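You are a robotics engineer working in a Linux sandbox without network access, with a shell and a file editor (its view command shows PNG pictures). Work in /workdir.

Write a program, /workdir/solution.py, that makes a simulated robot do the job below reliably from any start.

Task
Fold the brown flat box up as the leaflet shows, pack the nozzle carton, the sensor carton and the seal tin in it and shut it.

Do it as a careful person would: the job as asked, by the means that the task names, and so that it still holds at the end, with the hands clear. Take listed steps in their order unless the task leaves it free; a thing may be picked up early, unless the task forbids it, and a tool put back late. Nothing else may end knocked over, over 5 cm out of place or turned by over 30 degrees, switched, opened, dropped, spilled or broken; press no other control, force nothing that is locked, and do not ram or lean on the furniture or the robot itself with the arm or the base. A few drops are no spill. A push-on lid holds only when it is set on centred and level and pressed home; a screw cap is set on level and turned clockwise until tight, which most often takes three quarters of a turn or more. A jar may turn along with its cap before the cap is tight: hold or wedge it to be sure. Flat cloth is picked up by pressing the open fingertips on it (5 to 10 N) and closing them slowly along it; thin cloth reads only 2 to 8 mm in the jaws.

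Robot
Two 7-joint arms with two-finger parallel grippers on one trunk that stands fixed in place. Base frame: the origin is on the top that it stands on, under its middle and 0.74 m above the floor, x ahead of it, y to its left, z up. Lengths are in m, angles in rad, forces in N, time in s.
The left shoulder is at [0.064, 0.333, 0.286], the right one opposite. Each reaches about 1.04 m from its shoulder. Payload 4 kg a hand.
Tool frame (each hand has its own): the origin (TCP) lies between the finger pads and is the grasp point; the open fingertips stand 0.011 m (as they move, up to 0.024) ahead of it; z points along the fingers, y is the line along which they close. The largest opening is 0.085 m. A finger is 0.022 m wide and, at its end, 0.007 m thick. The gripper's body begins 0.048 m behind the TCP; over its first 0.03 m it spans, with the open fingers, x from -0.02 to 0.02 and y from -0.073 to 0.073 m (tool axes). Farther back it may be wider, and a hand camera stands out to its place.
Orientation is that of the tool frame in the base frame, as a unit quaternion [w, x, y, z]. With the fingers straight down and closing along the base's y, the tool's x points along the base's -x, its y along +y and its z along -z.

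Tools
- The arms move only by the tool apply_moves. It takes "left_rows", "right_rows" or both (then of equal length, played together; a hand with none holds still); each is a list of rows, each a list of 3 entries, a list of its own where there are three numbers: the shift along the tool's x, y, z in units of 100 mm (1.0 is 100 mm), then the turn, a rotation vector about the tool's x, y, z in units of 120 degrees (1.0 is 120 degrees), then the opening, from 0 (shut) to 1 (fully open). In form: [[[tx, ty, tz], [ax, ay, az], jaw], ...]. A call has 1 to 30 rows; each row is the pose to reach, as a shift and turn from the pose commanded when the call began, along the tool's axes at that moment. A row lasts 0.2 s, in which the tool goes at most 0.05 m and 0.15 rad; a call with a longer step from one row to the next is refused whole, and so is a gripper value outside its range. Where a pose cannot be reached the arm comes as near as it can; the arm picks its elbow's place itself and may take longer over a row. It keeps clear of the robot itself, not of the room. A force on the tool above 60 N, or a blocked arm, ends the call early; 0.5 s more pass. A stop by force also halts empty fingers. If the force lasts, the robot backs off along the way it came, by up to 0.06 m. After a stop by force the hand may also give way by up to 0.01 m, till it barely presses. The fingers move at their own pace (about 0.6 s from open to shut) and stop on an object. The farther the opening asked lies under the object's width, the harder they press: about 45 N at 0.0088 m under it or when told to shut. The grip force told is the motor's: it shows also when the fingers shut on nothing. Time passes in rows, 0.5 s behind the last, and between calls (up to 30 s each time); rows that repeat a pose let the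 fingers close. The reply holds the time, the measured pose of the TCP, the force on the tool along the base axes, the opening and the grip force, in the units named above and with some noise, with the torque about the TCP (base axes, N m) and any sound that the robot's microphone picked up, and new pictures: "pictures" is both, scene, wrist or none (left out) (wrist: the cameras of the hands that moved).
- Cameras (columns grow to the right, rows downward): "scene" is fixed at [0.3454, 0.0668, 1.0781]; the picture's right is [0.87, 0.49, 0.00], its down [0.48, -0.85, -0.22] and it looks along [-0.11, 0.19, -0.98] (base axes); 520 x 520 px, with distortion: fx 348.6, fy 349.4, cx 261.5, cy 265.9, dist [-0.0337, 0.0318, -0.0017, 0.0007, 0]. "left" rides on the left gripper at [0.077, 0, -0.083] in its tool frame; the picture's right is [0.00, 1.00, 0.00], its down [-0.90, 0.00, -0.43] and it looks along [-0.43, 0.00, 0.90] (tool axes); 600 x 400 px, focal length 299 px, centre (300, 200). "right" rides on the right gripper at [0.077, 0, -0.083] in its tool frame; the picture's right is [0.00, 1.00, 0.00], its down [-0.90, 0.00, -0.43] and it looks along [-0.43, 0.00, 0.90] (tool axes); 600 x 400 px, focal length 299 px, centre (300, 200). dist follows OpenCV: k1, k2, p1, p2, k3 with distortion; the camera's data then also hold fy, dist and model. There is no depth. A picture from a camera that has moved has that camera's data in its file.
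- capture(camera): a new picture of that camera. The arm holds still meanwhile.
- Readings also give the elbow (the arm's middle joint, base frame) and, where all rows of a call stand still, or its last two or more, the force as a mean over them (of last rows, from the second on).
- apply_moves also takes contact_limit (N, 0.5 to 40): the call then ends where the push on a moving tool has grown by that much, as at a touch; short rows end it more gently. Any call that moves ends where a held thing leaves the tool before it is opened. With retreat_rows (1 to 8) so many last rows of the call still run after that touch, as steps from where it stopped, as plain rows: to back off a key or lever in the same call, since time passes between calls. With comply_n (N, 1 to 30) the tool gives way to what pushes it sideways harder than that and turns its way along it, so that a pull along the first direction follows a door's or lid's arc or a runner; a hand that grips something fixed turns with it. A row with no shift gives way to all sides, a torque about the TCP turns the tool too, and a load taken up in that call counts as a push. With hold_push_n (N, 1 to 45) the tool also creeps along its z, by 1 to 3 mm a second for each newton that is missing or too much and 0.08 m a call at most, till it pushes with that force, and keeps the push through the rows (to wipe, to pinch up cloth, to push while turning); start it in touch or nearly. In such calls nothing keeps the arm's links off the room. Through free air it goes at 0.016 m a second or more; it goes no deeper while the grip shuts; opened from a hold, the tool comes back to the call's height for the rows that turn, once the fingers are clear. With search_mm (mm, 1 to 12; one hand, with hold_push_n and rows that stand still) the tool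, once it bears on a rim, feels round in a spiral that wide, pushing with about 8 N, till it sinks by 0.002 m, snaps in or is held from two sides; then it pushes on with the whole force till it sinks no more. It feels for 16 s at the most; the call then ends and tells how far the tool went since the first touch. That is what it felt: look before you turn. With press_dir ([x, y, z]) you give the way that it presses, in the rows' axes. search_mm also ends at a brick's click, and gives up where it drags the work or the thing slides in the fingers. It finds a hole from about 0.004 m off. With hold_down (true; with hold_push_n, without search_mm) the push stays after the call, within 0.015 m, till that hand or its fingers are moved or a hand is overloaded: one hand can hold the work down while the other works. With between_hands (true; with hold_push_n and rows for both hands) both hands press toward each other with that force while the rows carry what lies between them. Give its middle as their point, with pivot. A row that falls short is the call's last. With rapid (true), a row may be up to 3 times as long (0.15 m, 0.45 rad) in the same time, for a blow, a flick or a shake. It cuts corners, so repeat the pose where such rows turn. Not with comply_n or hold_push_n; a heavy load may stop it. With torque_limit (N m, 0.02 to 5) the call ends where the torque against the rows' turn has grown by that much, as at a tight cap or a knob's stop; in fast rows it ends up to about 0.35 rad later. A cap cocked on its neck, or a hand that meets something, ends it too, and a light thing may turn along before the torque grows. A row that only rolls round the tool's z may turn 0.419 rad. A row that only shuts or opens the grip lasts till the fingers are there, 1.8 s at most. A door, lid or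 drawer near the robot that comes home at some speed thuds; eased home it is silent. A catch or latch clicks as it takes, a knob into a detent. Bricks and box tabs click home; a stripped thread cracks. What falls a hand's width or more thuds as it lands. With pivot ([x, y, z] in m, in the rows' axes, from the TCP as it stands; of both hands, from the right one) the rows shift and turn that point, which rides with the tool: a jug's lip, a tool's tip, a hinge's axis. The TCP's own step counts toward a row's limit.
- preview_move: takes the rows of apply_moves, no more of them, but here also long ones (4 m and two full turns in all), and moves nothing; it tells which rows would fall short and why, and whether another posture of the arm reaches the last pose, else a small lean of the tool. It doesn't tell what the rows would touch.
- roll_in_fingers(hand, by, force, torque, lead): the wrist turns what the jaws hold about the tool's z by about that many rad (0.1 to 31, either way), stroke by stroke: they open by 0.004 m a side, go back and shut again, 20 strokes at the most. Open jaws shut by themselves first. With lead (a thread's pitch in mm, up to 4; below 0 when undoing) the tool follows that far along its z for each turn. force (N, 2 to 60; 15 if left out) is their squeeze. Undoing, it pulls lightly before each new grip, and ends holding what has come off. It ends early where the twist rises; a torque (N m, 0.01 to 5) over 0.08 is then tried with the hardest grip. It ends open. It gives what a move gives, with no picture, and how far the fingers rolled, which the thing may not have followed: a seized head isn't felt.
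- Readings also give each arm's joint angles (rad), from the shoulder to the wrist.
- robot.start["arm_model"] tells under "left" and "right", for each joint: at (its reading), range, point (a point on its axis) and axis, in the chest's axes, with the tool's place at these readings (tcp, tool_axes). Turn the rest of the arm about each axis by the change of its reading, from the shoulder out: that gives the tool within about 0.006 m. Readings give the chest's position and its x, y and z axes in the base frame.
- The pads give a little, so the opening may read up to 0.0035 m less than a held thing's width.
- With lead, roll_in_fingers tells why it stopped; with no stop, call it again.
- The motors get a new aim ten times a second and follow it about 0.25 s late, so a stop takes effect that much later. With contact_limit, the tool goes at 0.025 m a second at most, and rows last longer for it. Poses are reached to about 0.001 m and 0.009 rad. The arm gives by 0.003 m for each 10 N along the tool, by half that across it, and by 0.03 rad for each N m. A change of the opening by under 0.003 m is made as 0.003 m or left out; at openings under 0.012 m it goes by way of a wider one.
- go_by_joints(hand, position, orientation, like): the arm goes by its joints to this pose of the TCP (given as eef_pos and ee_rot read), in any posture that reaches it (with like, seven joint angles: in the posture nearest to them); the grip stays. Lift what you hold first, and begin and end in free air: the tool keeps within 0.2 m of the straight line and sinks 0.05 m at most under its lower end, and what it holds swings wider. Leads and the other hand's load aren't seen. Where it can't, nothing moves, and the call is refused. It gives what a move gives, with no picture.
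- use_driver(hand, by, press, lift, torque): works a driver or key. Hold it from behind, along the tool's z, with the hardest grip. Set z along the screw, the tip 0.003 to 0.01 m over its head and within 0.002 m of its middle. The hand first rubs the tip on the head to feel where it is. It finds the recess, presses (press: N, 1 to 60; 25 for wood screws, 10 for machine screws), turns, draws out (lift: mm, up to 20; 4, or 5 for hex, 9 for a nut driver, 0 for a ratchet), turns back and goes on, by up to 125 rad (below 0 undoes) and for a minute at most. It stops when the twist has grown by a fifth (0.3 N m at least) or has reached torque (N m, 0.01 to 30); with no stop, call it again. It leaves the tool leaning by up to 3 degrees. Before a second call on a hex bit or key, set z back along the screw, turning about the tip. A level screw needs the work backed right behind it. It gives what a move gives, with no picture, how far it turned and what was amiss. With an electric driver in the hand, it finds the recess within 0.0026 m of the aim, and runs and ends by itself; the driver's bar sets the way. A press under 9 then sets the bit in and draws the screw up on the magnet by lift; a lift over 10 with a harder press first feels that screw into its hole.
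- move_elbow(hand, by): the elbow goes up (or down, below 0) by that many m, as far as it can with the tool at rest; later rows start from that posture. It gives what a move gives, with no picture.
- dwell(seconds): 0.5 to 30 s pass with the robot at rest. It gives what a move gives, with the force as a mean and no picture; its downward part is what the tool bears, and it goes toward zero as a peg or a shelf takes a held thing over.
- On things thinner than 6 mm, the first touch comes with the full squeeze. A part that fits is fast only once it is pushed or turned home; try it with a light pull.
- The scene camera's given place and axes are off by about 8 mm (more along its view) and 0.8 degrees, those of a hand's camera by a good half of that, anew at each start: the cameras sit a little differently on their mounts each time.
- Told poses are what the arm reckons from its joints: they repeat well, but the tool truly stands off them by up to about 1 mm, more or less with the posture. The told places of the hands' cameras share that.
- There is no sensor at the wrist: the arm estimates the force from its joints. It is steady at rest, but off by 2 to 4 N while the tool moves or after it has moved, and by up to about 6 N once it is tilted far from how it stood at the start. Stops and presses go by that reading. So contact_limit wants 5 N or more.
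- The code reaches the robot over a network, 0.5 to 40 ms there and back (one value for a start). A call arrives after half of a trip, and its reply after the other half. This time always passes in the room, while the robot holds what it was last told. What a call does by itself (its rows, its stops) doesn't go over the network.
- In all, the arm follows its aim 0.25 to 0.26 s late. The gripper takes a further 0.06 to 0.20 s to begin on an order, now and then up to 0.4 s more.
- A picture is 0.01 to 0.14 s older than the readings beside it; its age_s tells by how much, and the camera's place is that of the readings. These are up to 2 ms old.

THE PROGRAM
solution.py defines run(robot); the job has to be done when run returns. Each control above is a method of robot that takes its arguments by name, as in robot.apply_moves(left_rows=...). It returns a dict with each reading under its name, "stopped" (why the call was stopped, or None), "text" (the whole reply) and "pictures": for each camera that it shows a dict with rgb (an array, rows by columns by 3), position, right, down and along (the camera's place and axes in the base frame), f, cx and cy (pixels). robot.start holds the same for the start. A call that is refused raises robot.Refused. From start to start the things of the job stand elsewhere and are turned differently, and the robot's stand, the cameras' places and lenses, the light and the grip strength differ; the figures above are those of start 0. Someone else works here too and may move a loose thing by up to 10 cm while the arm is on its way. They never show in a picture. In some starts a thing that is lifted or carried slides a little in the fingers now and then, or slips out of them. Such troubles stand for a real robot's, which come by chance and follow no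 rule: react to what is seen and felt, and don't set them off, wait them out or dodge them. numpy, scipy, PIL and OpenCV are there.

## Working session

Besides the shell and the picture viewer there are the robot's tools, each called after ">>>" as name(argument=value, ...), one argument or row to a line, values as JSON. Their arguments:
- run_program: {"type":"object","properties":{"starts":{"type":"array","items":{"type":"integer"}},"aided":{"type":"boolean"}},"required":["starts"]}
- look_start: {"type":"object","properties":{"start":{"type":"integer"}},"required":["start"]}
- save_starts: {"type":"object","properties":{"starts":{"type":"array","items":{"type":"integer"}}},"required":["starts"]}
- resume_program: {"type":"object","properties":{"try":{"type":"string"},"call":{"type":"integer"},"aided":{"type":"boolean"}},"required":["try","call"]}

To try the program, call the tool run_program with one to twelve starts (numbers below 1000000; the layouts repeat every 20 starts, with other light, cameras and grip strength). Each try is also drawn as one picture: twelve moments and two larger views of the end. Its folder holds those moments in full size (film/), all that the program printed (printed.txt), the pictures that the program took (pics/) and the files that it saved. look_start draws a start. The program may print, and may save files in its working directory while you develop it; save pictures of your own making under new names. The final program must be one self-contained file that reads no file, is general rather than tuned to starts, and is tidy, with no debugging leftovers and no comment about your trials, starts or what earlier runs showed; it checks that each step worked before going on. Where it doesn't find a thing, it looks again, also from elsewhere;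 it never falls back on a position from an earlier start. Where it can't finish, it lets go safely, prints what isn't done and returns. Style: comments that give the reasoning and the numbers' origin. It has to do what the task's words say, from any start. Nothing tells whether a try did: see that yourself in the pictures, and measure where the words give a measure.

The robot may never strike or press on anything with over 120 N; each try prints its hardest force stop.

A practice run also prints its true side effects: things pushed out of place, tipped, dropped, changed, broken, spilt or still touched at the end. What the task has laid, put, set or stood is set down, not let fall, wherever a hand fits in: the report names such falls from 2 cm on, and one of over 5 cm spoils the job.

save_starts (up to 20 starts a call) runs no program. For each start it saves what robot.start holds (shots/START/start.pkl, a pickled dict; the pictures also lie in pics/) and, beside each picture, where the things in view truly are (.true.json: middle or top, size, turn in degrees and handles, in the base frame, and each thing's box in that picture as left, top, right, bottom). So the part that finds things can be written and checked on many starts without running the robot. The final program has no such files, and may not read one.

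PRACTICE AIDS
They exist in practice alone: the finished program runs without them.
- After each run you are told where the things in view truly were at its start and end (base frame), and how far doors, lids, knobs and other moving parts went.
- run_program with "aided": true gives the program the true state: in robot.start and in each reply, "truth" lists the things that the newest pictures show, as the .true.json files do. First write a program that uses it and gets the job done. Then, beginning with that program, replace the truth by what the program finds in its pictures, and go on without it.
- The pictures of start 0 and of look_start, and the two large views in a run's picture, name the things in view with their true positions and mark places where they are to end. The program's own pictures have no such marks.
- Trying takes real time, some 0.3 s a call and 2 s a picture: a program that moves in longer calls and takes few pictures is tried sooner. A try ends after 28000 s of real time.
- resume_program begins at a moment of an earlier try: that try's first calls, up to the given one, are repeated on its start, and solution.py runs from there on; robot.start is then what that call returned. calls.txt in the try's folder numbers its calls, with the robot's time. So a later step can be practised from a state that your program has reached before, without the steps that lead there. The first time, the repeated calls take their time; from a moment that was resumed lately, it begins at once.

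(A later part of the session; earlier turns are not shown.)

```bash
cd /workdir && ls -la . src dev && cat src/a_geometry.py
```

```text
.:
total 88
drwxr-xr-x  8 agent agent  4096 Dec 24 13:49 .
drwxr-xr-x 22 root  root   4096 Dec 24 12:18 ..
drwxr-xr-x  2 agent agent  4096 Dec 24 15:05 dev
-rwxr-xr-x  1 agent agent   106 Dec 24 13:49 mk.sh
drwxr-xr-x  2 agent agent  4096 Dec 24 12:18 pics
drwxr-xr-x 32 agent agent  4096 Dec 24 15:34 runs
drwxr-xr-x 22 agent agent  4096 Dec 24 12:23 shots
-rw-r--r--  1 agent agent 48614 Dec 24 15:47 solution.py
drwxr-xr-x  2 agent agent  4096 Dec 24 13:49 src
drwxr-xr-x  3 agent agent  4096 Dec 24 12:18 start0

dev:
total 88
drwxr-xr-x 2 agent agent 4096 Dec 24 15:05 .
drwxr-xr-x 8 agent agent 4096 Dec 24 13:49 ..
-rw-r--r-- 1 agent agent 5981 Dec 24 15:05 aided.py
-rw-r--r-- 1 agent agent 8675 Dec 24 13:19 base.py
-rw-r--r-- 1 agent agent 2273 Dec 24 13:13 kin0.py
-rw-r--r-- 1 agent agent  905 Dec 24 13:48 maps.py
-rw-r--r-- 1 agent agent 1794 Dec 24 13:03 ortho.py
-rw-r--r-- 1 agent agent  547 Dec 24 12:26 t1.py
-rw-r--r-- 1 agent agent 1463 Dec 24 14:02 t10.py
-rw-r--r-- 1 agent agent  413 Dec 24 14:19 t11.py
-rw-r--r-- 1 agent agent  256 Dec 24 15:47 t12.py
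-rw-r--r-- 1 agent agent  907 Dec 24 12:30 t2.py
-rw-r--r-- 1 agent agent 1090 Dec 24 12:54 t3.py
-rw-r--r-- 1 agent agent  887 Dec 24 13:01 t4.py
-rw-r--r-- 1 agent agent 2654 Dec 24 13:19 t5.py
-rw-r--r-- 1 agent agent 2253 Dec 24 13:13 t6.py
-rw-r--r-- 1 agent agent 1993 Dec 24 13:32 t7.py
-rw-r--r-- 1 agent agent 1525 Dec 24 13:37 t8.py
-rw-r--r-- 1 agent agent  445 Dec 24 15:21 t9.py

src:
total 52
drwxr-xr-x 2 agent agent  4096 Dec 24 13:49 .
drwxr-xr-x 8 agent agent  4096 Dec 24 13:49 ..
-rw-r--r-- 1 agent agent 15480 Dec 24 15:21 a_geometry.py
-rw-r--r-- 1 agent agent 19758 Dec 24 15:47 c_plan.py
-rw-r--r-- 1 agent agent  7139 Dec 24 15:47 d_job.py
import re
from collections import namedtuple
from functools import lru_cache
from itertools import product

import cv2
import numpy as np
from scipy.optimize import least_squares
from scipy.spatial import cKDTree
from scipy.spatial.transform import Rotation

rad = np.radians
X, Y, Z = np.eye(3)


class Snag(Exception):
    """A step did not go as planned; the hands back off and it is tried again."""


class GiveUp(Exception):
    """The job cannot be finished."""


def unit(v):
    v = np.asarray(v, float)
    return v / np.maximum(np.linalg.norm(v, axis=-1, keepdims=True), 1e-12)


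def rot(vector):
    return cv2.Rodrigues(np.asarray(vector, float))[0]


def rot_vector(R):
    return Rotation.from_matrix(R).as_rotvec()


def wrap(angle):
    return (angle + np.pi) % (2 * np.pi) - np.pi


def heading(angle):
    return np.array([np.cos(angle), np.sin(angle), 0.0])


def placed(place, points):
    """Points given in the frame of a thing that lies at place = (x, y, yaw)."""
    return np.asarray(points) @ rot(Z * place[2]).T + [place[0], place[1], 0]


def unplaced(place, points):
    return (np.asarray(points) - [place[0], place[1], 0]) @ rot(Z * place[2])


def downward(camera_side, lean_x=0.0, lean_y=0.0):
    """Fingers down, the tool's x along camera_side, the wrist leant toward its x and y (degrees)."""
    x = unit(camera_side)
    return np.column_stack([x, np.cross(-Z, x), -Z]) @ rot(-Y * rad(lean_x)) @ rot(X * rad(lean_y))


# ---------------------------------------------------------------------------------------------
# The blank. Its frame has the origin under the middle of the base, +y toward the lid. The
# outline and the creases are measured from straight-down pictures of the flat blank.
# ---------------------------------------------------------------------------------------------

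CARD = 0.003  # thickness; the creases turn about its middle
Panel = namedtuple("Panel", "parent crease outward outline")


def _panels():
    def mirrored(half):
        return half + [(-x, y) for x, y in half[::-1]]

    def panel(parent, crease, outward, outline, side=1):
        flip = np.array([side, 1, 1])
        points = np.array([(x, y, 0) for x, y in outline[::side]]) / 1000 * flip + Z * CARD / 2
        return Panel(parent, np.array([*crease, 0]) / 1000 * flip + Z * CARD / 2, outward * flip, points)

    # In mm, each outline counter-clockwise.
    panels = {
        "base": panel(None, (0, 0), Y, mirrored([(86.5, -81.5), (86.5, 81.5)])),
        "front": panel("base", (0, -81.5), -Y, mirrored([(87.7, -130.7), (87.7, -81.5)])),
        "top": panel("front", (0, -130.7), -Y, mirrored([(84, -137.3), (84, -130.7)])),
        "inner": panel("top", (0, -137.3), -Y, mirrored(
            [(30.5, -186.4), (31, -189.4), (63.5, -189.4), (64, -186.4), (80.6, -186.4), (83.6, -137.3)])),
        "back": panel("base", (0, 81.5), Y, mirrored([(86.5, 81.5), (86.5, 130.7)])),
        "lid": panel("back", (0, 130.7), Y, mirrored([(83, 130.7), (83, 283.7)])),
        "flap": panel("lid", (0, 283.7), Y, mirrored([(77.5, 283.7), (66, 324.3)])),
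    }
    for side, tag in ((1, "+"), (-1, "-")):
        panels["side" + tag] = panel(
            "base", (86.5, 0), X, [(86.5, -78), (135.7, -78), (135.7, 78), (86.5, 78)], side)
        panels["front ear" + tag] = panel(
            "side" + tag, (112, -78), -Y, [(89.5, -140.3), (124, -140.3), (134, -121), (134, -78), (89.5, -78)], side)
        panels["back ear" + tag] = panel(
            "side" + tag, (112, 78), Y, [(90, 78), (134, 78), (134, 114.5), (124.3, 133.6), (90, 133.6)], side)
        panels["wing" + tag] = panel(
            "lid", (82, 207), X,
            [(82, 136), (95.3, 141), (111, 157.6), (123.3, 181), (123.3, 260.6), (82, 275.5)], side)
    return panels


PANELS = _panels()
SIGN = {"+": 1, "-": -1}


def panel_frames(angles):
    """For each panel the turn and shift that take it from the flat blank to the given folds (degrees)."""
    frames = {}
    for name, panel in PANELS.items():
        if panel.parent is None:
            frames[name] = np.eye(3), np.zeros(3)
            continue
        R, t = frames[panel.parent]
        fold = rot(np.cross(panel.outward, Z) * rad(angles.get(name, 0)))
        frames[name] = R @ fold, R @ (panel.crease - fold @ panel.crease) + t
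    return frames


def along_outline(outline, spacing):
    """Evenly spread points on a closed outline, and the direction of the outline at each."""
    points, directions = [], []
    for a, b in zip(outline, np.roll(outline, -1, axis=0)):
        count = max(1, round(np.linalg.norm(b - a) / spacing))
        points += [a + (b - a) * (i + 0.5) / count for i in range(count)]
        directions += [unit(b - a)] * count
    return np.array(points), np.array(directions)


RIMS = {name: np.vstack([along_outline(panel.outline, 0.012)[0], panel.outline]) for name, panel in PANELS.items()}


def card_points(angles, without=()):
    """Points on the rims of all panels, in the box's frame."""
    return np.vstack([RIMS[name] @ R.T + t for name, (R, t) in panel_frames(angles).items() if name not in without])


def raised(points):
    return points[points[:, 2] > 0.008]


# ---------------------------------------------------------------------------------------------
# The robot
# ---------------------------------------------------------------------------------------------

HANDS = ("left", "right")
OTHER = {"left": "right", "right": "left"}
SHOULDER = {"left": np.array([0.06, 0.33, 0.286]), "right": np.array([0.06, -0.33, 0.286])}
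WRIST = 0.3095  # from the arm model: the wrist's axes cross this far behind the TCP
OPEN = 0.085
PAD = 0.011  # half a finger's width
FINGER = 0.007  # its thickness at the end
HIGH = 0.32  # TCP height for travel: the fingertips pass over the leaflet's top (0.265)


def tip(gap):
    """How far the fingertips stand ahead of the TCP: they swing on 57 mm links, from 0.011 to 0.024."""
    sine = gap / 2 / 0.05715 - 0.1028
    return 0.024 + 0.05715 * (np.sqrt(1 - sine ** 2) - 0.9947)


def tool_balls(gap):
    """The hand, its camera and the arm up to the wrist as balls (x, y, z, radius) in the tool frame."""
    half, end = gap / 2, tip(gap)
    balls = [(0, 0, -0.075, 0.040), (0, 0, -0.115, 0.043), (0.077, 0, -0.088, 0.031), (0.05, 0, -0.118, 0.028)]
    balls += [(0, 0, -back, 0.049) for back in (0.165, 0.215, 0.265, WRIST)]
    for s in (-1, 1):
        balls += [(0, s * (half + 0.002), end - 0.010, 0.011), (0, s * (half + 0.005), end - 0.030, 0.013),
                  (0, s * (half + 0.014), end - 0.053, 0.018), (0, s * (0.043 + 0.12 * gap), -0.062, 0.022),
                  (0.058, s * 0.02, -0.155, 0.033)]
    return np.array(balls)


def arm_balls(hand, p, R, gap, elbow=None):
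    """The whole arm as balls in the base frame. Its links are 0.421 and 0.314 long; the elbow is up, unless given."""
    balls = tool_balls(gap)
    shoulder, wrist = SHOULDER[hand], p - WRIST * R[:, 2]
    if elbow is None:
        way, span = unit(wrist - shoulder), np.linalg.norm(wrist - shoulder)
        along = (0.421 ** 2 - 0.314 ** 2 + span ** 2) / (2 * span)
        elbow = shoulder + along * way + np.sqrt(max(0.421 ** 2 - along ** 2, 0)) * unit(Z - way * way[2])
    links = np.vstack([np.linspace(wrist, elbow, 6)[1:], np.linspace(elbow, shoulder, 7)[1:]])
    return np.vstack([np.column_stack([p + balls[:, :3] @ R.T, balls[:, 3]]), np.column_stack([links, np.full(11, 0.05)])])


def ball_gap(a, b):
    return (np.linalg.norm(a[:, None, :3] - b[:, :3], axis=-1) - a[:, 3:] - b[:, 3]).min()


def to_polar(hand, p, R):
    """A pose as the arm sees it: bearing and reach of the wrist, height, lean, and roll from the bearing."""
    wrist = p - WRIST * R[:, 2] - SHOULDER[hand]
    bearing = np.arctan2(wrist[1], wrist[0])
    local = rot(-Z * bearing) @ R
    lean = unit(np.cross(-Z, local[:, 2])) * np.arccos(np.clip(-local[2, 2], -1, 1))
    x = rot(-lean) @ local[:, 0]
    return np.array([bearing, np.hypot(wrist[0], wrist[1]), p[2], lean[0], lean[1], np.arctan2(x[1], x[0])])


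def from_polar(hand, polar):
    bearing, reach, height, lean_x, lean_y, roll = polar
    R = rot(Z * bearing) @ rot([lean_x, lean_y, 0]) @ downward(heading(roll))
    p = SHOULDER[hand] + reach * heading(bearing) + WRIST * R[:, 2]
    return np.array([p[0], p[1], height]), R


class Arms:
    """Moves the hands through poses in the base frame, keeping track of what each was last told."""

    def __init__(self, robot):
        self.robot = robot
        self.reading = robot.start
        self.p, self.R, self.gap = {}, {}, {}
        self.sounds = ""
        self.batch = 30
        for hand in HANDS:
            self.p[hand], self.R[hand] = self.measured(hand)
            self.gap[hand] = min(OPEN, self.reading[hand + "_finger_gap"])

    def measured(self, hand):
        w, x, y, z = self.reading[hand + "_ee_rot"]
        return np.array(self.reading[hand + "_eef_pos"], float), Rotation.from_quat([x, y, z, w]).as_matrix()

    def force(self, hand):
        return np.array(self.reading[hand + "_contact_force"], float)

    def opening(self, hand):
        return self.reading[hand + "_finger_gap"]

    def rows(self, hand, poses):
        p0, R0 = self.p[hand], self.R[hand]
        return [[(R0.T @ (p - p0) / 0.1).tolist(), (rot_vector(R0.T @ R) / rad(120)).tolist(), float(gap / OPEN)]
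                for p, R, gap in poses]

    def play(self, hand, poses, carrying=False, **options):
        """Goes through (p, R, gap) poses, one a row. Returns False if a contact limit ended the move."""
        while poses:
            batch, poses = poses[:self.batch], poses[self.batch:]
            self.reading = self.robot.apply_moves(**{hand + "_rows": self.rows(hand, batch)}, **options)
            self.p[hand], self.R[hand], self.gap[hand] = batch[-1]
            text, stopped = self.reading["text"], self.reading["stopped"]
            self.sounds += " ".join(re.findall(r"heard: (.*)", text))
            if not stopped and "out of reach" not in text:
                continue
            self.p[hand], self.R[hand] = self.measured(hand)
            row = re.search(r"row (\d+)", stopped or text)
            done = min(int(row.group(1)), len(batch)) if row else len(batch)
            self.gap[hand] = batch[done - 1][2]
            if stopped and "left the tool" in stopped and not carrying:
                # Card that was only pressed on counts as held; leaving it is meant.
                rest = batch[done - 1:] + poses
                poses = self.line(hand, *rest[0], step=0.02) + rest[1:]
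            elif stopped and "contact_limit" in options and "passed its limit" not in stopped:
                return False
            else:
                raise Snag(stopped or f"the {hand} hand did not reach its pose")
        return True

    def line(self, hand, p, R=None, gap=None, step=0.04, start=None):
        """Poses on a straight line, within the 0.05 m and 0.15 rad that a row may go."""
        p0, R0, gap0 = start or (self.p[hand], self.R[hand], self.gap[hand])
        turn = rot_vector(R0.T @ (R0 if R is None else R))
        count = max(1, int(np.ceil(max(np.linalg.norm(p - p0) / step, np.linalg.norm(turn) / min(0.13, 5 * step)))))
        return [(p0 + (p - p0) * f, R0 @ rot(turn * f), gap0 if gap is None else gap)
                for f in np.arange(1, count + 1) / count]

    def go(self, hand, p, R=None, gap=None, step=0.04, **options):
        return self.play(hand, self.line(hand, np.asarray(p, float), R, gap, step), **options)

    def follow(self, hand, ways, R, **options):
        """Goes through (point, gap, step) ways with the tool's orientation fixed. A step of 0 is a pause."""
        poses = []
        for p, gap, step in ways:
            poses += self.line(hand, p, R, gap, step or 0.04, poses[-1] if poses else None)
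            if not step:
                if not self.play(hand, poses, **options):
                    return False
                poses = []
                self.insist(hand)
        return self.play(hand, poses, **options)

    def insist(self, hand):
        """Makes up for the arm's give under load, about 1 mm for 2 N, so that the hand truly is where it was sent."""
        aim = self.p[hand]
        for _ in range(3):
            short = aim - self.measured(hand)[0]
            self.on_pause(hand)
            if np.linalg.norm(short) < 0.002 or np.linalg.norm(self.force(hand)) > 35:
                break
            self.go(hand, self.p[hand] + short, step=0.003)

    def grip(self, hand, gap):
        self.play(hand, [(self.p[hand], self.R[hand], gap)])

    def rise(self, hand, **options):
        p = self.p[hand]
        if p[2] < HIGH - 0.002:
            self.follow(hand, [(np.array([p[0], p[1], min(HIGH, p[2] + 0.03)]), None, 0.015),
                               (np.array([p[0], p[1], HIGH]), None, 0.045)], None, **options)

    def swing(self, hand, p, R, gap=None, **options):
        """Travels round the arm's own base, never rolling the camera past the shoulder, where the last joint ends.

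        The robot does not keep its hands off each other, so bearing, reach and the hand's own
        turn are each timed early, evenly or late, whichever passes the other arm best."""
        a, b = to_polar(hand, self.p[hand], self.R[hand]), to_polar(hand, p, R)
        gap = self.gap[hand] if gap is None else gap
        other = OTHER[hand]
        still = arm_balls(other, self.p[other], self.R[other], self.gap[other], self.reading[other + "_elbow"])

        def poses(timing, count):
            f = np.arange(count + 1)[:, None] / count
            shares = np.hstack([f, np.minimum(2 * f, 1), np.maximum(2 * f - 1, 0)])
            return [from_polar(hand, a + (b - a) * share[[timing[0], timing[1], 0, *[timing[2]] * 3]]) for share in shares]

        best = -1, None
        for timing in product(range(3), repeat=3):
            path = poses(timing, 16)
            room = min(ball_gap(arm_balls(hand, *pose, gap), still) for pose in path[1:-1])
            if room > best[0] + 0.002:
                best = room, timing, path
            if room > 0.03:
                break
        _, timing, path = best
        longest = max(max(np.linalg.norm(p1 - p0) / 0.046, np.linalg.norm(rot_vector(R0.T @ R1)) / 0.14)
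                      for (p0, R0), (p1, R1) in zip(path, path[1:]))
        count = max(1, int(np.ceil(longest * 16)))
        self.play(hand, [(*pose, gap) for pose in poses(timing, count)[1:]], **options)

    def park(self, hand):
        """Up, and out to the arm's own side."""
        self.rise(hand)
        roll = np.clip(to_polar(hand, self.p[hand], self.R[hand])[5], -2.2, 2.2)
        p, R = from_polar(hand, [rad(10) * np.sign(SHOULDER[hand][1]), 0.33, HIGH, 0, 0, roll])
        if np.linalg.norm(p - self.p[hand]) > 0.005:
            self.swing(hand, p, R)

    def elbow_up(self, hand):
        """Takes the plain posture, with the whole arm in one upright plane."""
        polar = to_polar(hand, self.p[hand], self.R[hand])
        side = np.sign(SHOULDER[hand][1])
        x, y, z, w = Rotation.from_matrix(self.R[hand]).as_quat()
        like = [-side * polar[0], 0.1, 0, 1.7, 0, 1.3, -side * polar[5]]
        self.reading = self.robot.go_by_joints(hand=hand, position=self.p[hand].tolist(),
                                               orientation=[float(v) for v in (w, x, y, z)],
                                               like=[float(v) for v in like])
```

```bash
cd /workdir && cat src/c_plan.py
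```

```text
# ---------------------------------------------------------------------------------------------
# Strokes: what a hand does to the card, in the box's frame. Each comes in many variants (spot,
# roll, lean), since the arm bases, the mast and the leaflet leave room for only some of them.
# ---------------------------------------------------------------------------------------------

Stroke = namedtuple("Stroke", "ways R cost")  # ways: (TCP, opening, step a row)

PAUSE = (0, 0, 0)  # the hand rests until the arm, which lags, has caught up
BITE = 0.009  # the finger is sent this far past a cut edge; the arm gives, and pushes with about 12 N
PRESS = 0.011  # the holding hand is sent this far under the card's face, for 20 to 30 N
AT_EDGE = 4  # so many ways of a lift lead up to the push on the edge
WALL = 0.0492  # the walls' height, from crease to crease
HOLD_GAP = 0.06  # two fingertips this far apart keep the blank from turning


def fingertip_path(crease, outward, track, R):
    """TCP ways that lead the shut fingers' lower leading corner along (out from the crease, height, step)."""
    to_tcp = -tip(0) * R[:, 2] + outward * PAD + Z * FINGER * abs(R[2, 1])
    ways = []
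    for out, height, step in track:
        ways.append((crease * [1, 1, 0] + outward * out + Z * height + to_tcp if step else ways[-1][0], 0.0, step))
    return ways


def lift_track(length, bite=BITE):
    """Flat card offers only its cut edge. Friction there carries it up to 45 degrees; then it rides on the finger."""
    track = [(length + 0.008, 0.07, 0.045), (length + 0.008, 0.008, 0.016), (length + 0.008, -0.0015, 0.005),
             (length - bite, -0.0015, 0.0035)]
    for angle in rad([6, 12, 18, 25, 32, 40, 48]):
        step = 0.0017 if angle < 0.35 else 0.0032
        track.append(((length - BITE) * np.cos(angle), (length - BITE / 2) * np.sin(angle) - 0.001, step * max(1, length / 0.06)))
    return track


def face_track(radius, angles):
    """Where the outer face of a panel lies, that far from its crease, at these folds."""
    return [(radius * np.cos(a) + CARD / 2 * np.sin(a), radius * np.sin(a) + CARD / 2 * (1 - np.cos(a)), 0.007)
            for a in rad(angles)]


def pushes(name, spots, track):
    """The narrow side of the fingers leads: it is flat right down to the bench, which their back is not."""
    panel = PANELS[name]
    along = np.abs(np.cross(panel.outward, Z))
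    strokes = []
    for spot, side, lean in product(spots, (1, -1), (0, 10, -10, 20, -20)):
        R = downward(panel.outward * side, 0, lean)
        ways = fingertip_path(panel.crease + along * spot, panel.outward, track, R)
        strokes.append(Stroke(ways, R, 0.0003 * abs(lean) + 0.03 * abs(spot)))
    return strokes


def flap_strokes(name, length, spots, until):
    """Lifts a flat panel, bends it on to until, and follows it back so that it doesn't flick."""
    over = list(np.linspace(90, until, 8))
    track = lift_track(length) + face_track(0.73 * length, over) + [PAUSE] + face_track(0.73 * length, over[-2::-2] + [80])
    return pushes(name, spots, track + [(track[-1][0], 0.07, 0.015), (track[0][0], 0.07, 0.03)])


def front_strokes(side):
    """A push on the far edge would buckle the creases beyond the front wall, so it is lifted by its own side edge."""
    strokes = []
    for camera, lean in product((1, -1), (0, 10, -10, 20, -20)):
        R = downward(X * camera, 0, lean)
        ways = fingertip_path(np.array([0, -0.1195, 0]), side * X, lift_track(0.0877, 0.007)[:AT_EDGE], R)
        start, at_edge = ways[0][0], ways[-1][0]
        ways += [(at_edge + 0.038 * np.array([0, 1 - np.cos(a), np.sin(a)]), 0.0, 0.0017 + a / 600)
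                 for a in rad([6, 12, 20, 30, 40, 50, 60, 66, 56, 46, 36])]
        ways += [(ways[-1][0] + side * X * 0.015, 0.0, 0.006), (start, 0.0, 0.03)]
        strokes.append(Stroke(ways, R, 0.0003 * abs(lean)))
    return strokes


def roll_strokes():
    """One sweep stands the front wall up, lays the inner wall over the ears and presses it home.

    All creases yield at about the same torque. The front wall's has the longest lever and folds
    first, as long as the finger rises faster than the far edge; once it stands, the upper two follow."""
    track = [(0.114, 0.11, 0.045), (0.114, 0.02, 0.02), (0.098, 0.021, 0.005), (0.0884, 0.043, 0.005), (0.0757, 0.061, 0.005),
             (0.061, 0.074, 0.005), (0.045, 0.085, 0.005), (0.027, 0.089, 0.005), (0.01, 0.089, 0.005), (-0.008, 0.086, 0.005),
             (-0.018, 0.083, 0.004), (-0.0265, 0.077, 0.004), (-0.034, 0.066, 0.004), (-0.039, 0.054, 0.004),
             (-0.040, 0.045, 0.003), (-0.04, 0.035, 0.003), (-0.038, 0.015, 0.003), (-0.03, 0.015, 0.003),
             (-0.022, 0.015, 0.003), (-0.04, 0.02, 0.008), (-0.04, 0.11, 0.02), (0.114, 0.11, 0.04)]
    return pushes("front", (0, -0.047, 0.047), track)


def ear_strokes(name, until):
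    """The inner finger walks the ear round and crimps it against the side wall, which the outer finger backs."""
    side, outward = SIGN[name[-1]] * X, PANELS[name].outward
    crease = side * 0.0865 + outward * 0.078 + Z * 0.022
    strokes = []
    for camera, lean_x, lean_y in product((Y, -Y), (0, 12, -12, 22, -22), (0, 10, -10, 18, -18)):
        R = downward(camera, lean_x, lean_y)
        across = R[:, 1] * np.sign(R[:, 1] @ side)
        # The corners of a pad, at the finger's end and level with the wall's upper edge.
        pad = np.array([x * R[:, 0] - up * R[:, 2] for x, up in product((-PAD, PAD), (0, 0.027))])
        finger = np.vstack([pad, pad - across * FINGER])
        round_ = []
        for a in rad(np.linspace(until, -55, 19)):
            ear, face = outward * np.cos(a) - side * np.sin(a), side * np.cos(a) + outward * np.sin(a)
            inner = 0.039 * ear + (CARD / 2 - (finger @ face).min()) * face
            slack = np.interp(a, rad([100, 140]), [0.009, 0])  # the outer finger has to pass the wall's end first
            gap = max(0.014, (CARD / 2 + slack - inner @ side - (pad @ side).min()) / (across @ side))
            round_.append((crease + inner + across * gap / 2 - tip(gap) * R[:, 2], gap, 0.009))
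        ways = round_[:0:-1] + round_[:8]
        (first, gap, _), (last, wide, _) = ways[0], ways[-1]
        above = Z * 0.06
        ways = [(first + above, gap, 0.04), (first, gap, 0.012), *ways[1:19], (*ways[18][:2], 0), *ways[19:], (last + above, wide, 0.015), (first + above, gap, 0.03)]
        strokes.append(Stroke(ways, R, 0.0002 * abs(lean_x) + 0.0003 * abs(lean_y)))
    return strokes


def holds(x_range, y_range, obstacles, rows=4):
    """Both fingertips pressed on the card within these bounds, clear of the card that stands or will rise."""
    tree, balls = cKDTree(obstacles), tool_balls(HOLD_GAP)
    strokes = []
    for roll, lean in product(rad(np.arange(0, 360, 45)), (0, 12, -12, 24, -24)):
        R = downward(heading(roll), lean)
        spread = np.abs(R[:2, 1]) * (HOLD_GAP + FINGER) / 2
        for x, y in product(np.linspace(x_range[0] + spread[0], x_range[1] - spread[0], 4),
                            np.linspace(y_range[0] + spread[1], y_range[1] - spread[1], rows)):
            p = np.array([x, y, CARD + PAD * abs(R[2, 0])]) - tip(HOLD_GAP) * R[:, 2]
            column = np.vstack([p + Z * up + balls[:, :3] @ R.T for up in (0, 0.02, 0.04)])
            if (tree.query(column)[0] - np.tile(balls[:, 3], 3)).min() > 0.005:
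                ways = [(p + Z * 0.06, HOLD_GAP, 0.045), (p + Z * 0.005, HOLD_GAP, 0.015), (p - Z * PRESS, HOLD_GAP, 0.004)]
                strokes.append(Stroke(ways, R, 0.0002 * abs(lean)))
    return strokes


def swept(angles, name, folds):
    """The card that stands, and the room that one panel passes through."""
    return raised(np.vstack([card_points({**angles, name: fold}) for fold in folds]))


# ---------------------------------------------------------------------------------------------
# Choosing among the variants. A margin is the least room left, in m.
# ---------------------------------------------------------------------------------------------

ROOMY = 0.02  # more room than this counts for nothing
ITEM_HEIGHT = 0.02
ITEMS = {"nozzle carton": (0.075, 0.044), "sensor carton": (0.085, 0.034), "seal tin": (0.051, 0.051)}


class Room:
    """What stands on the bench besides the box."""

    def __init__(self):
        self.leaflet = None  # middle of its front edge, and the way in which it leans back
        self.bench = None  # x from, x to, y from, y to
        self.items = {}  # name: place

    def on_bench(self, points):
        """How far the points lie inside the bench's edges."""
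        x0, x1, y0, y1 = self.bench
        return np.minimum(points[..., :2] - [x0, y0], [x1, y1] - points[..., :2]).min(axis=-1)

    def robot_distance(self, points):
        """To the arm bases and the mast, which leans back by 1 in 4; all are about 0.1 across."""
        x, y, z = np.moveaxis(points, -1, 0)
        bases = np.maximum(np.hypot(x - 0.06, np.abs(y) - 0.33), z - 0.3)
        return np.minimum(bases, np.hypot(x + 0.25 * z, y)) - 0.05

    def leaflet_distance(self, points):
        """It is 0.42 wide, 0.193 deep and 0.265 tall, and its face slopes back by 0.52 in 1."""
        depth, across, z = np.moveaxis(unplaced(self.leaflet, points), -1, 0)
        return np.maximum.reduce([np.abs(across) - 0.21, (0.52 * z - depth) / 1.127, z - 0.265, depth - 0.193])

    def item_distance(self, points, name):
        local = np.abs(unplaced(self.items[name], points)) - [*np.array(ITEMS[name]) / 2, ITEM_HEIGHT]
        return local.max(axis=-1)

    def hand_distance(self, points, items):
        # The robot's own guard keeps 0.008 more. The pegboard stands beyond the limits in x, before or behind.
        x = points[..., 0]
        return np.minimum.reduce([self.robot_distance(points) - 0.008, self.leaflet_distance(points), 0.56 - x, x + 0.27]
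                                 + [self.item_distance(points, name) for name in items])


class Variants:
    """The variants of a stroke, with the room that each takes up on its way, and down and up from travel height."""

    def __init__(self, strokes):
        self.strokes = strokes
        self.cost = np.array([s.cost for s in strokes])
        self.camera = np.array([s.R[:, 0] for s in strokes])
        self.spot = np.array([s.ways[len(s.ways) // 2][0] for s in strokes])
        balls, wrists = [], []
        for ways, R, _ in strokes:
            poses = [ways[i][:2] for i in self._telling(ways=strokes[0].ways)]
            poses += [(np.array([p[0], p[1], z]), gap) for p, gap, _ in (ways[0], ways[-1])[:1 + (len(ways) > 3)]
                      for z in (0.16, 0.24, HIGH)]
            balls.append(np.vstack([np.column_stack([p + tool_balls(gap)[:, :3] @ R.T, tool_balls(gap)[:, 3]])
                                    for p, gap in poses]))
            wrists.append([p - WRIST * R[:, 2] for p, _ in poses])
        self.balls, self.wrists = np.array(balls), np.array(wrists)

    @staticmethod
    def _telling(ways):
        chosen = [0]
        for i, (p, _, _) in enumerate(ways):
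            if min(np.linalg.norm(p - ways[j][0]) for j in chosen) > 0.025:
                chosen.append(i)
        lowest = int(np.argmin([p[2] for p, _, _ in ways]))
        return sorted({*chosen, lowest})

    def reach(self, hand, place):
        """The elbow folds till the wrist is 0.245 from the shoulder; the last joint ends with the camera toward it."""
        arm = placed(place, self.wrists) - SHOULDER[hand]
        distance = np.linalg.norm(arm, axis=-1)
        facing = np.einsum("kni,ki->kn", unit(arm[..., :2]), unit(self.camera @ rot(Z * place[2]).T[:, :2]))
        margins = [(np.hypot(arm[..., 0], arm[..., 1]) - 0.24) / 2, (0.72 - distance) / 2, (facing + 0.9) / 10]
        return np.minimum.reduce(margins).min(axis=1)

    def margins(self, hand, place, room, items):
        margin = np.minimum(self.reach(hand, place), ROOMY)
        able = margin > 0
        balls = self.balls[able]
        margin[able] = np.minimum(
            margin[able], (room.hand_distance(placed(place, balls[..., :3]), items) - balls[..., 3]).min(axis=1, initial=1))
        return margin


def to_segment(points, start, ends):
    """Distances on the bench plan from points (j, n, 2) to the segments from start to ends (k, 2), least over n."""
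    way = ends - start
    offset = points - start
    along = np.clip(offset @ way.T / (way ** 2).sum(-1), 0, 1)
    return np.linalg.norm(offset[:, :, None] - along[..., None] * way, axis=-1).min(axis=1)


Plan = namedtuple("Plan", "score margin hand stroke hold")


class Fold:
    """A stroke of one hand while the other holds the box down."""

    def __init__(self, strokes, holding, push, obstacles):
        self.work, self.hold, self.edge, self.obstacles = Variants(strokes), Variants(holding), push, obstacles
        still = self.hold.balls[:, :len(tool_balls(0)) * 2]
        self.apart = np.array([self._apart(balls, still) for balls in self.work.balls])
        self.cost = self.work.cost[:, None] + self.hold.cost
        self.pressed = np.array([[s.ways[-1][0] + s.R @ [0, side * HOLD_GAP / 2, tip(HOLD_GAP)] for side in (1, -1)]
                                 for s in holding])
        if push is not None:
            self.feet = np.array([s.ways[AT_EDGE - 2][0] + tip(0) * s.R[:, 2] for s in strokes])
            # A push that passes the holding fingers far off would turn the blank under them.
            lever = np.abs((self.work.spot[:, None] - self.hold.spot) @ np.cross(push, Z))
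            self.cost = self.cost + 0.05 * lever + np.maximum(lever - 0.04, 0)

    @staticmethod
    def _apart(moving, still):
        moving = moving[moving[:, 3] > 0.015]
        still = still[:, still[0, :, 3] > 0.015]
        square = (still[..., :3] ** 2).sum(-1)[..., None] + (moving[:, :3] ** 2).sum(-1) - 2 * still[..., :3] @ moving[:, :3].T
        return (np.sqrt(np.maximum(square, 0)) - still[..., 3:] - moving[:, 3]).min(axis=(1, 2))

    def plan(self, place, room, items):
        best = Plan(-1, -1, None, None, None)
        for hand in HANDS:
            other = OTHER[hand]
            work = self.work.margins(hand, place, room, items)
            if self.edge is not None:
                # The fingertip presses on the bench. Just off the bench it would catch on that edge, not the card's.
                inside = room.on_bench(placed(place, self.feet))
                work[(inside < -0.004) & (inside > -0.036)] = -1
            j = np.flatnonzero(work > 0)
            if not len(j):
                continue
            hold = self.hold.margins(other, place, room, items)
            k = np.flatnonzero((hold > 0) & (room.on_bench(placed(place, self.pressed)).min(axis=1) > 0.004))
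            if not len(k):
                continue
            # The forearms run from the wrists toward their bases, and may neither cross nor pass the other wrist.
            moving = placed(place, self.work.wrists[j])[..., :2]
            still = placed(place, self.hold.wrists[k, 0])[:, :2]
            forearms = np.minimum(to_segment(moving, SHOULDER[other][:2], still),
                                  to_segment(still[:, None], SHOULDER[hand][:2], moving[:, 0]).T) - 0.115
            forearms[np.sign(SHOULDER[hand][1]) * (moving[:, :1, 1] - still[:, 1]) < -0.09] = -1
            margin = np.minimum.reduce([self.apart[np.ix_(j, k)], forearms, np.minimum(work[j, None], hold[k])])
            score = np.where(margin > 0, margin - self.cost[np.ix_(j, k)], -1)
            a, b = np.unravel_index(np.argmax(score), score.shape)
            if score[a, b] > best.score:
                best = Plan(score[a, b], margin[a, b], hand, self.work.strokes[j[a]], self.hold.strokes[k[b]])
        return best


BASE = (-0.072, 0.072), (-0.066, 0.066)  # where fingertips are well on the base
LID = (-0.068, 0.068), (0.145, 0.27)


SIDE_TO = 162
EAR_TO = 165
SIDES = ("side+", "side-")
EARS = ("front ear+", "front ear-", "back ear+", "back ear-")
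FRONT_EDGES = ("front+", "front-")
LID_PARTS = ("wing+", "wing-", "flap")
TRAY = {**dict.fromkeys(SIDES + ("front", "top", "inner"), 90), **dict.fromkeys(EARS, 80)}


@lru_cache(None)
def fold_for(name):
    """The fold that brings this panel up, whichever of its fellows stand already."""
    outward = PANELS[name].outward if name in PANELS else None
    walls = dict.fromkeys(SIDES, 86)
    ears = {**walls, **dict.fromkeys(EARS, 85)}
    if name in SIDES:
        obstacles = swept(walls, name, range(15, 165, 15))
        strokes = flap_strokes(name, 0.0492, (0, -0.03, 0.03, -0.06, 0.06), SIDE_TO)
        return Fold(strokes, holds(*BASE, obstacles), outward, swept({}, name, range(15, 165, 15)))
    if name in EARS:
        obstacles = swept(ears, name, range(0, 180, 15))
        return Fold(ear_strokes(name, EAR_TO), holds(BASE[0], sorted(outward[1] * np.array([0.06, -0.18])), obstacles, 6), None, swept(walls, name, (-30, 0, 30, 60)))
    if name in FRONT_EDGES:
        obstacles = swept(ears, "front", range(15, 75, 10))
        return Fold(front_strokes(SIGN[name[-1]]), holds(*BASE, obstacles, 5), SIGN[name[-1]] * X, obstacles)
    if name == "inner":
        obstacles = np.vstack([swept(ears, "front", range(30, 105, 15)), swept({**ears, "front": 90}, "top", range(30, 180, 30))])
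        return Fold(roll_strokes(), holds(BASE[0], (0, 0.27), obstacles, 6), None, obstacles)
    obstacles = swept({**TRAY, **dict.fromkeys(LID_PARTS, 90)}, name, range(15, 180, 15))
    if name == "flap":
        strokes = flap_strokes(name, 0.0406, (0, -0.025, 0.025, -0.05, 0.05), 172)
    else:
        strokes = flap_strokes(name, 0.0413, (0.014, -0.012, 0.04), 172)
    return Fold(strokes, holds(*LID, obstacles), outward, swept(TRAY, name, range(15, 105, 15)))


@lru_cache(None)
def pinches(name):
    """Grips on a standing side wall, by which the box is slid."""
    strokes = []
    for spot, side, lean in product((0, -0.04, 0.04), (1, -1), (0, 15, -15, 30, -30)):
        R = downward(Y * side, lean)
        p = np.array([SIGN[name[-1]] * 0.0865, spot, 0.026 + PAD * abs(R[2, 0])]) - tip(0) * R[:, 2]
        strokes.append(Stroke([(p + Z * 0.06, 0.04, 0.04), (p, 0.04, 0.012)], R, 0.0002 * abs(lean) + 0.05 * abs(spot)))
    return Variants(strokes)


def card_margin(points, place, room, items):
    """Room round the card. Flat card slips under the rims of the arm bases and the mast; standing card does not."""
    points = placed(place, points)
    margins = [room.robot_distance(raised(points)).min(initial=1), room.leaflet_distance(points).min(),
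               room.on_bench(placed(place, PANELS["base"].outline)).min() + 0.005]
    return min(margins + [room.item_distance(points, name).min() for name in items])


def between(a, b, fraction):
    return np.array(a) + fraction * np.array([b[0] - a[0], b[1] - a[1], wrap(b[2] - a[2])])


def plan_slide(walls, points, start, end, room, items):
    """The hand and the grip that can slide the box from start to end, if any."""
    stages = [between(start, end, f) for f in np.linspace(0, 1, 7)]
    at_start = card_margin(points, start, room, items)
    if min(card_margin(points, place, room, items) for place in stages[1:]) < min(0.004, at_start - 0.001):
        return None
    best = Plan(-1, -1, None, None, None)
    for wall, hand in product(walls, HANDS):
        variants = pinches(wall)
        margin = np.min([variants.margins(hand, place, room, items) for place in stages], axis=0)
        score = np.where(margin > 0.003, margin - variants.cost, -1)
        if score.max() > best.score:
            best = Plan(score.max(), margin[score.argmax()], hand, variants.strokes[score.argmax()], None)
    return best if best.hand else None
```

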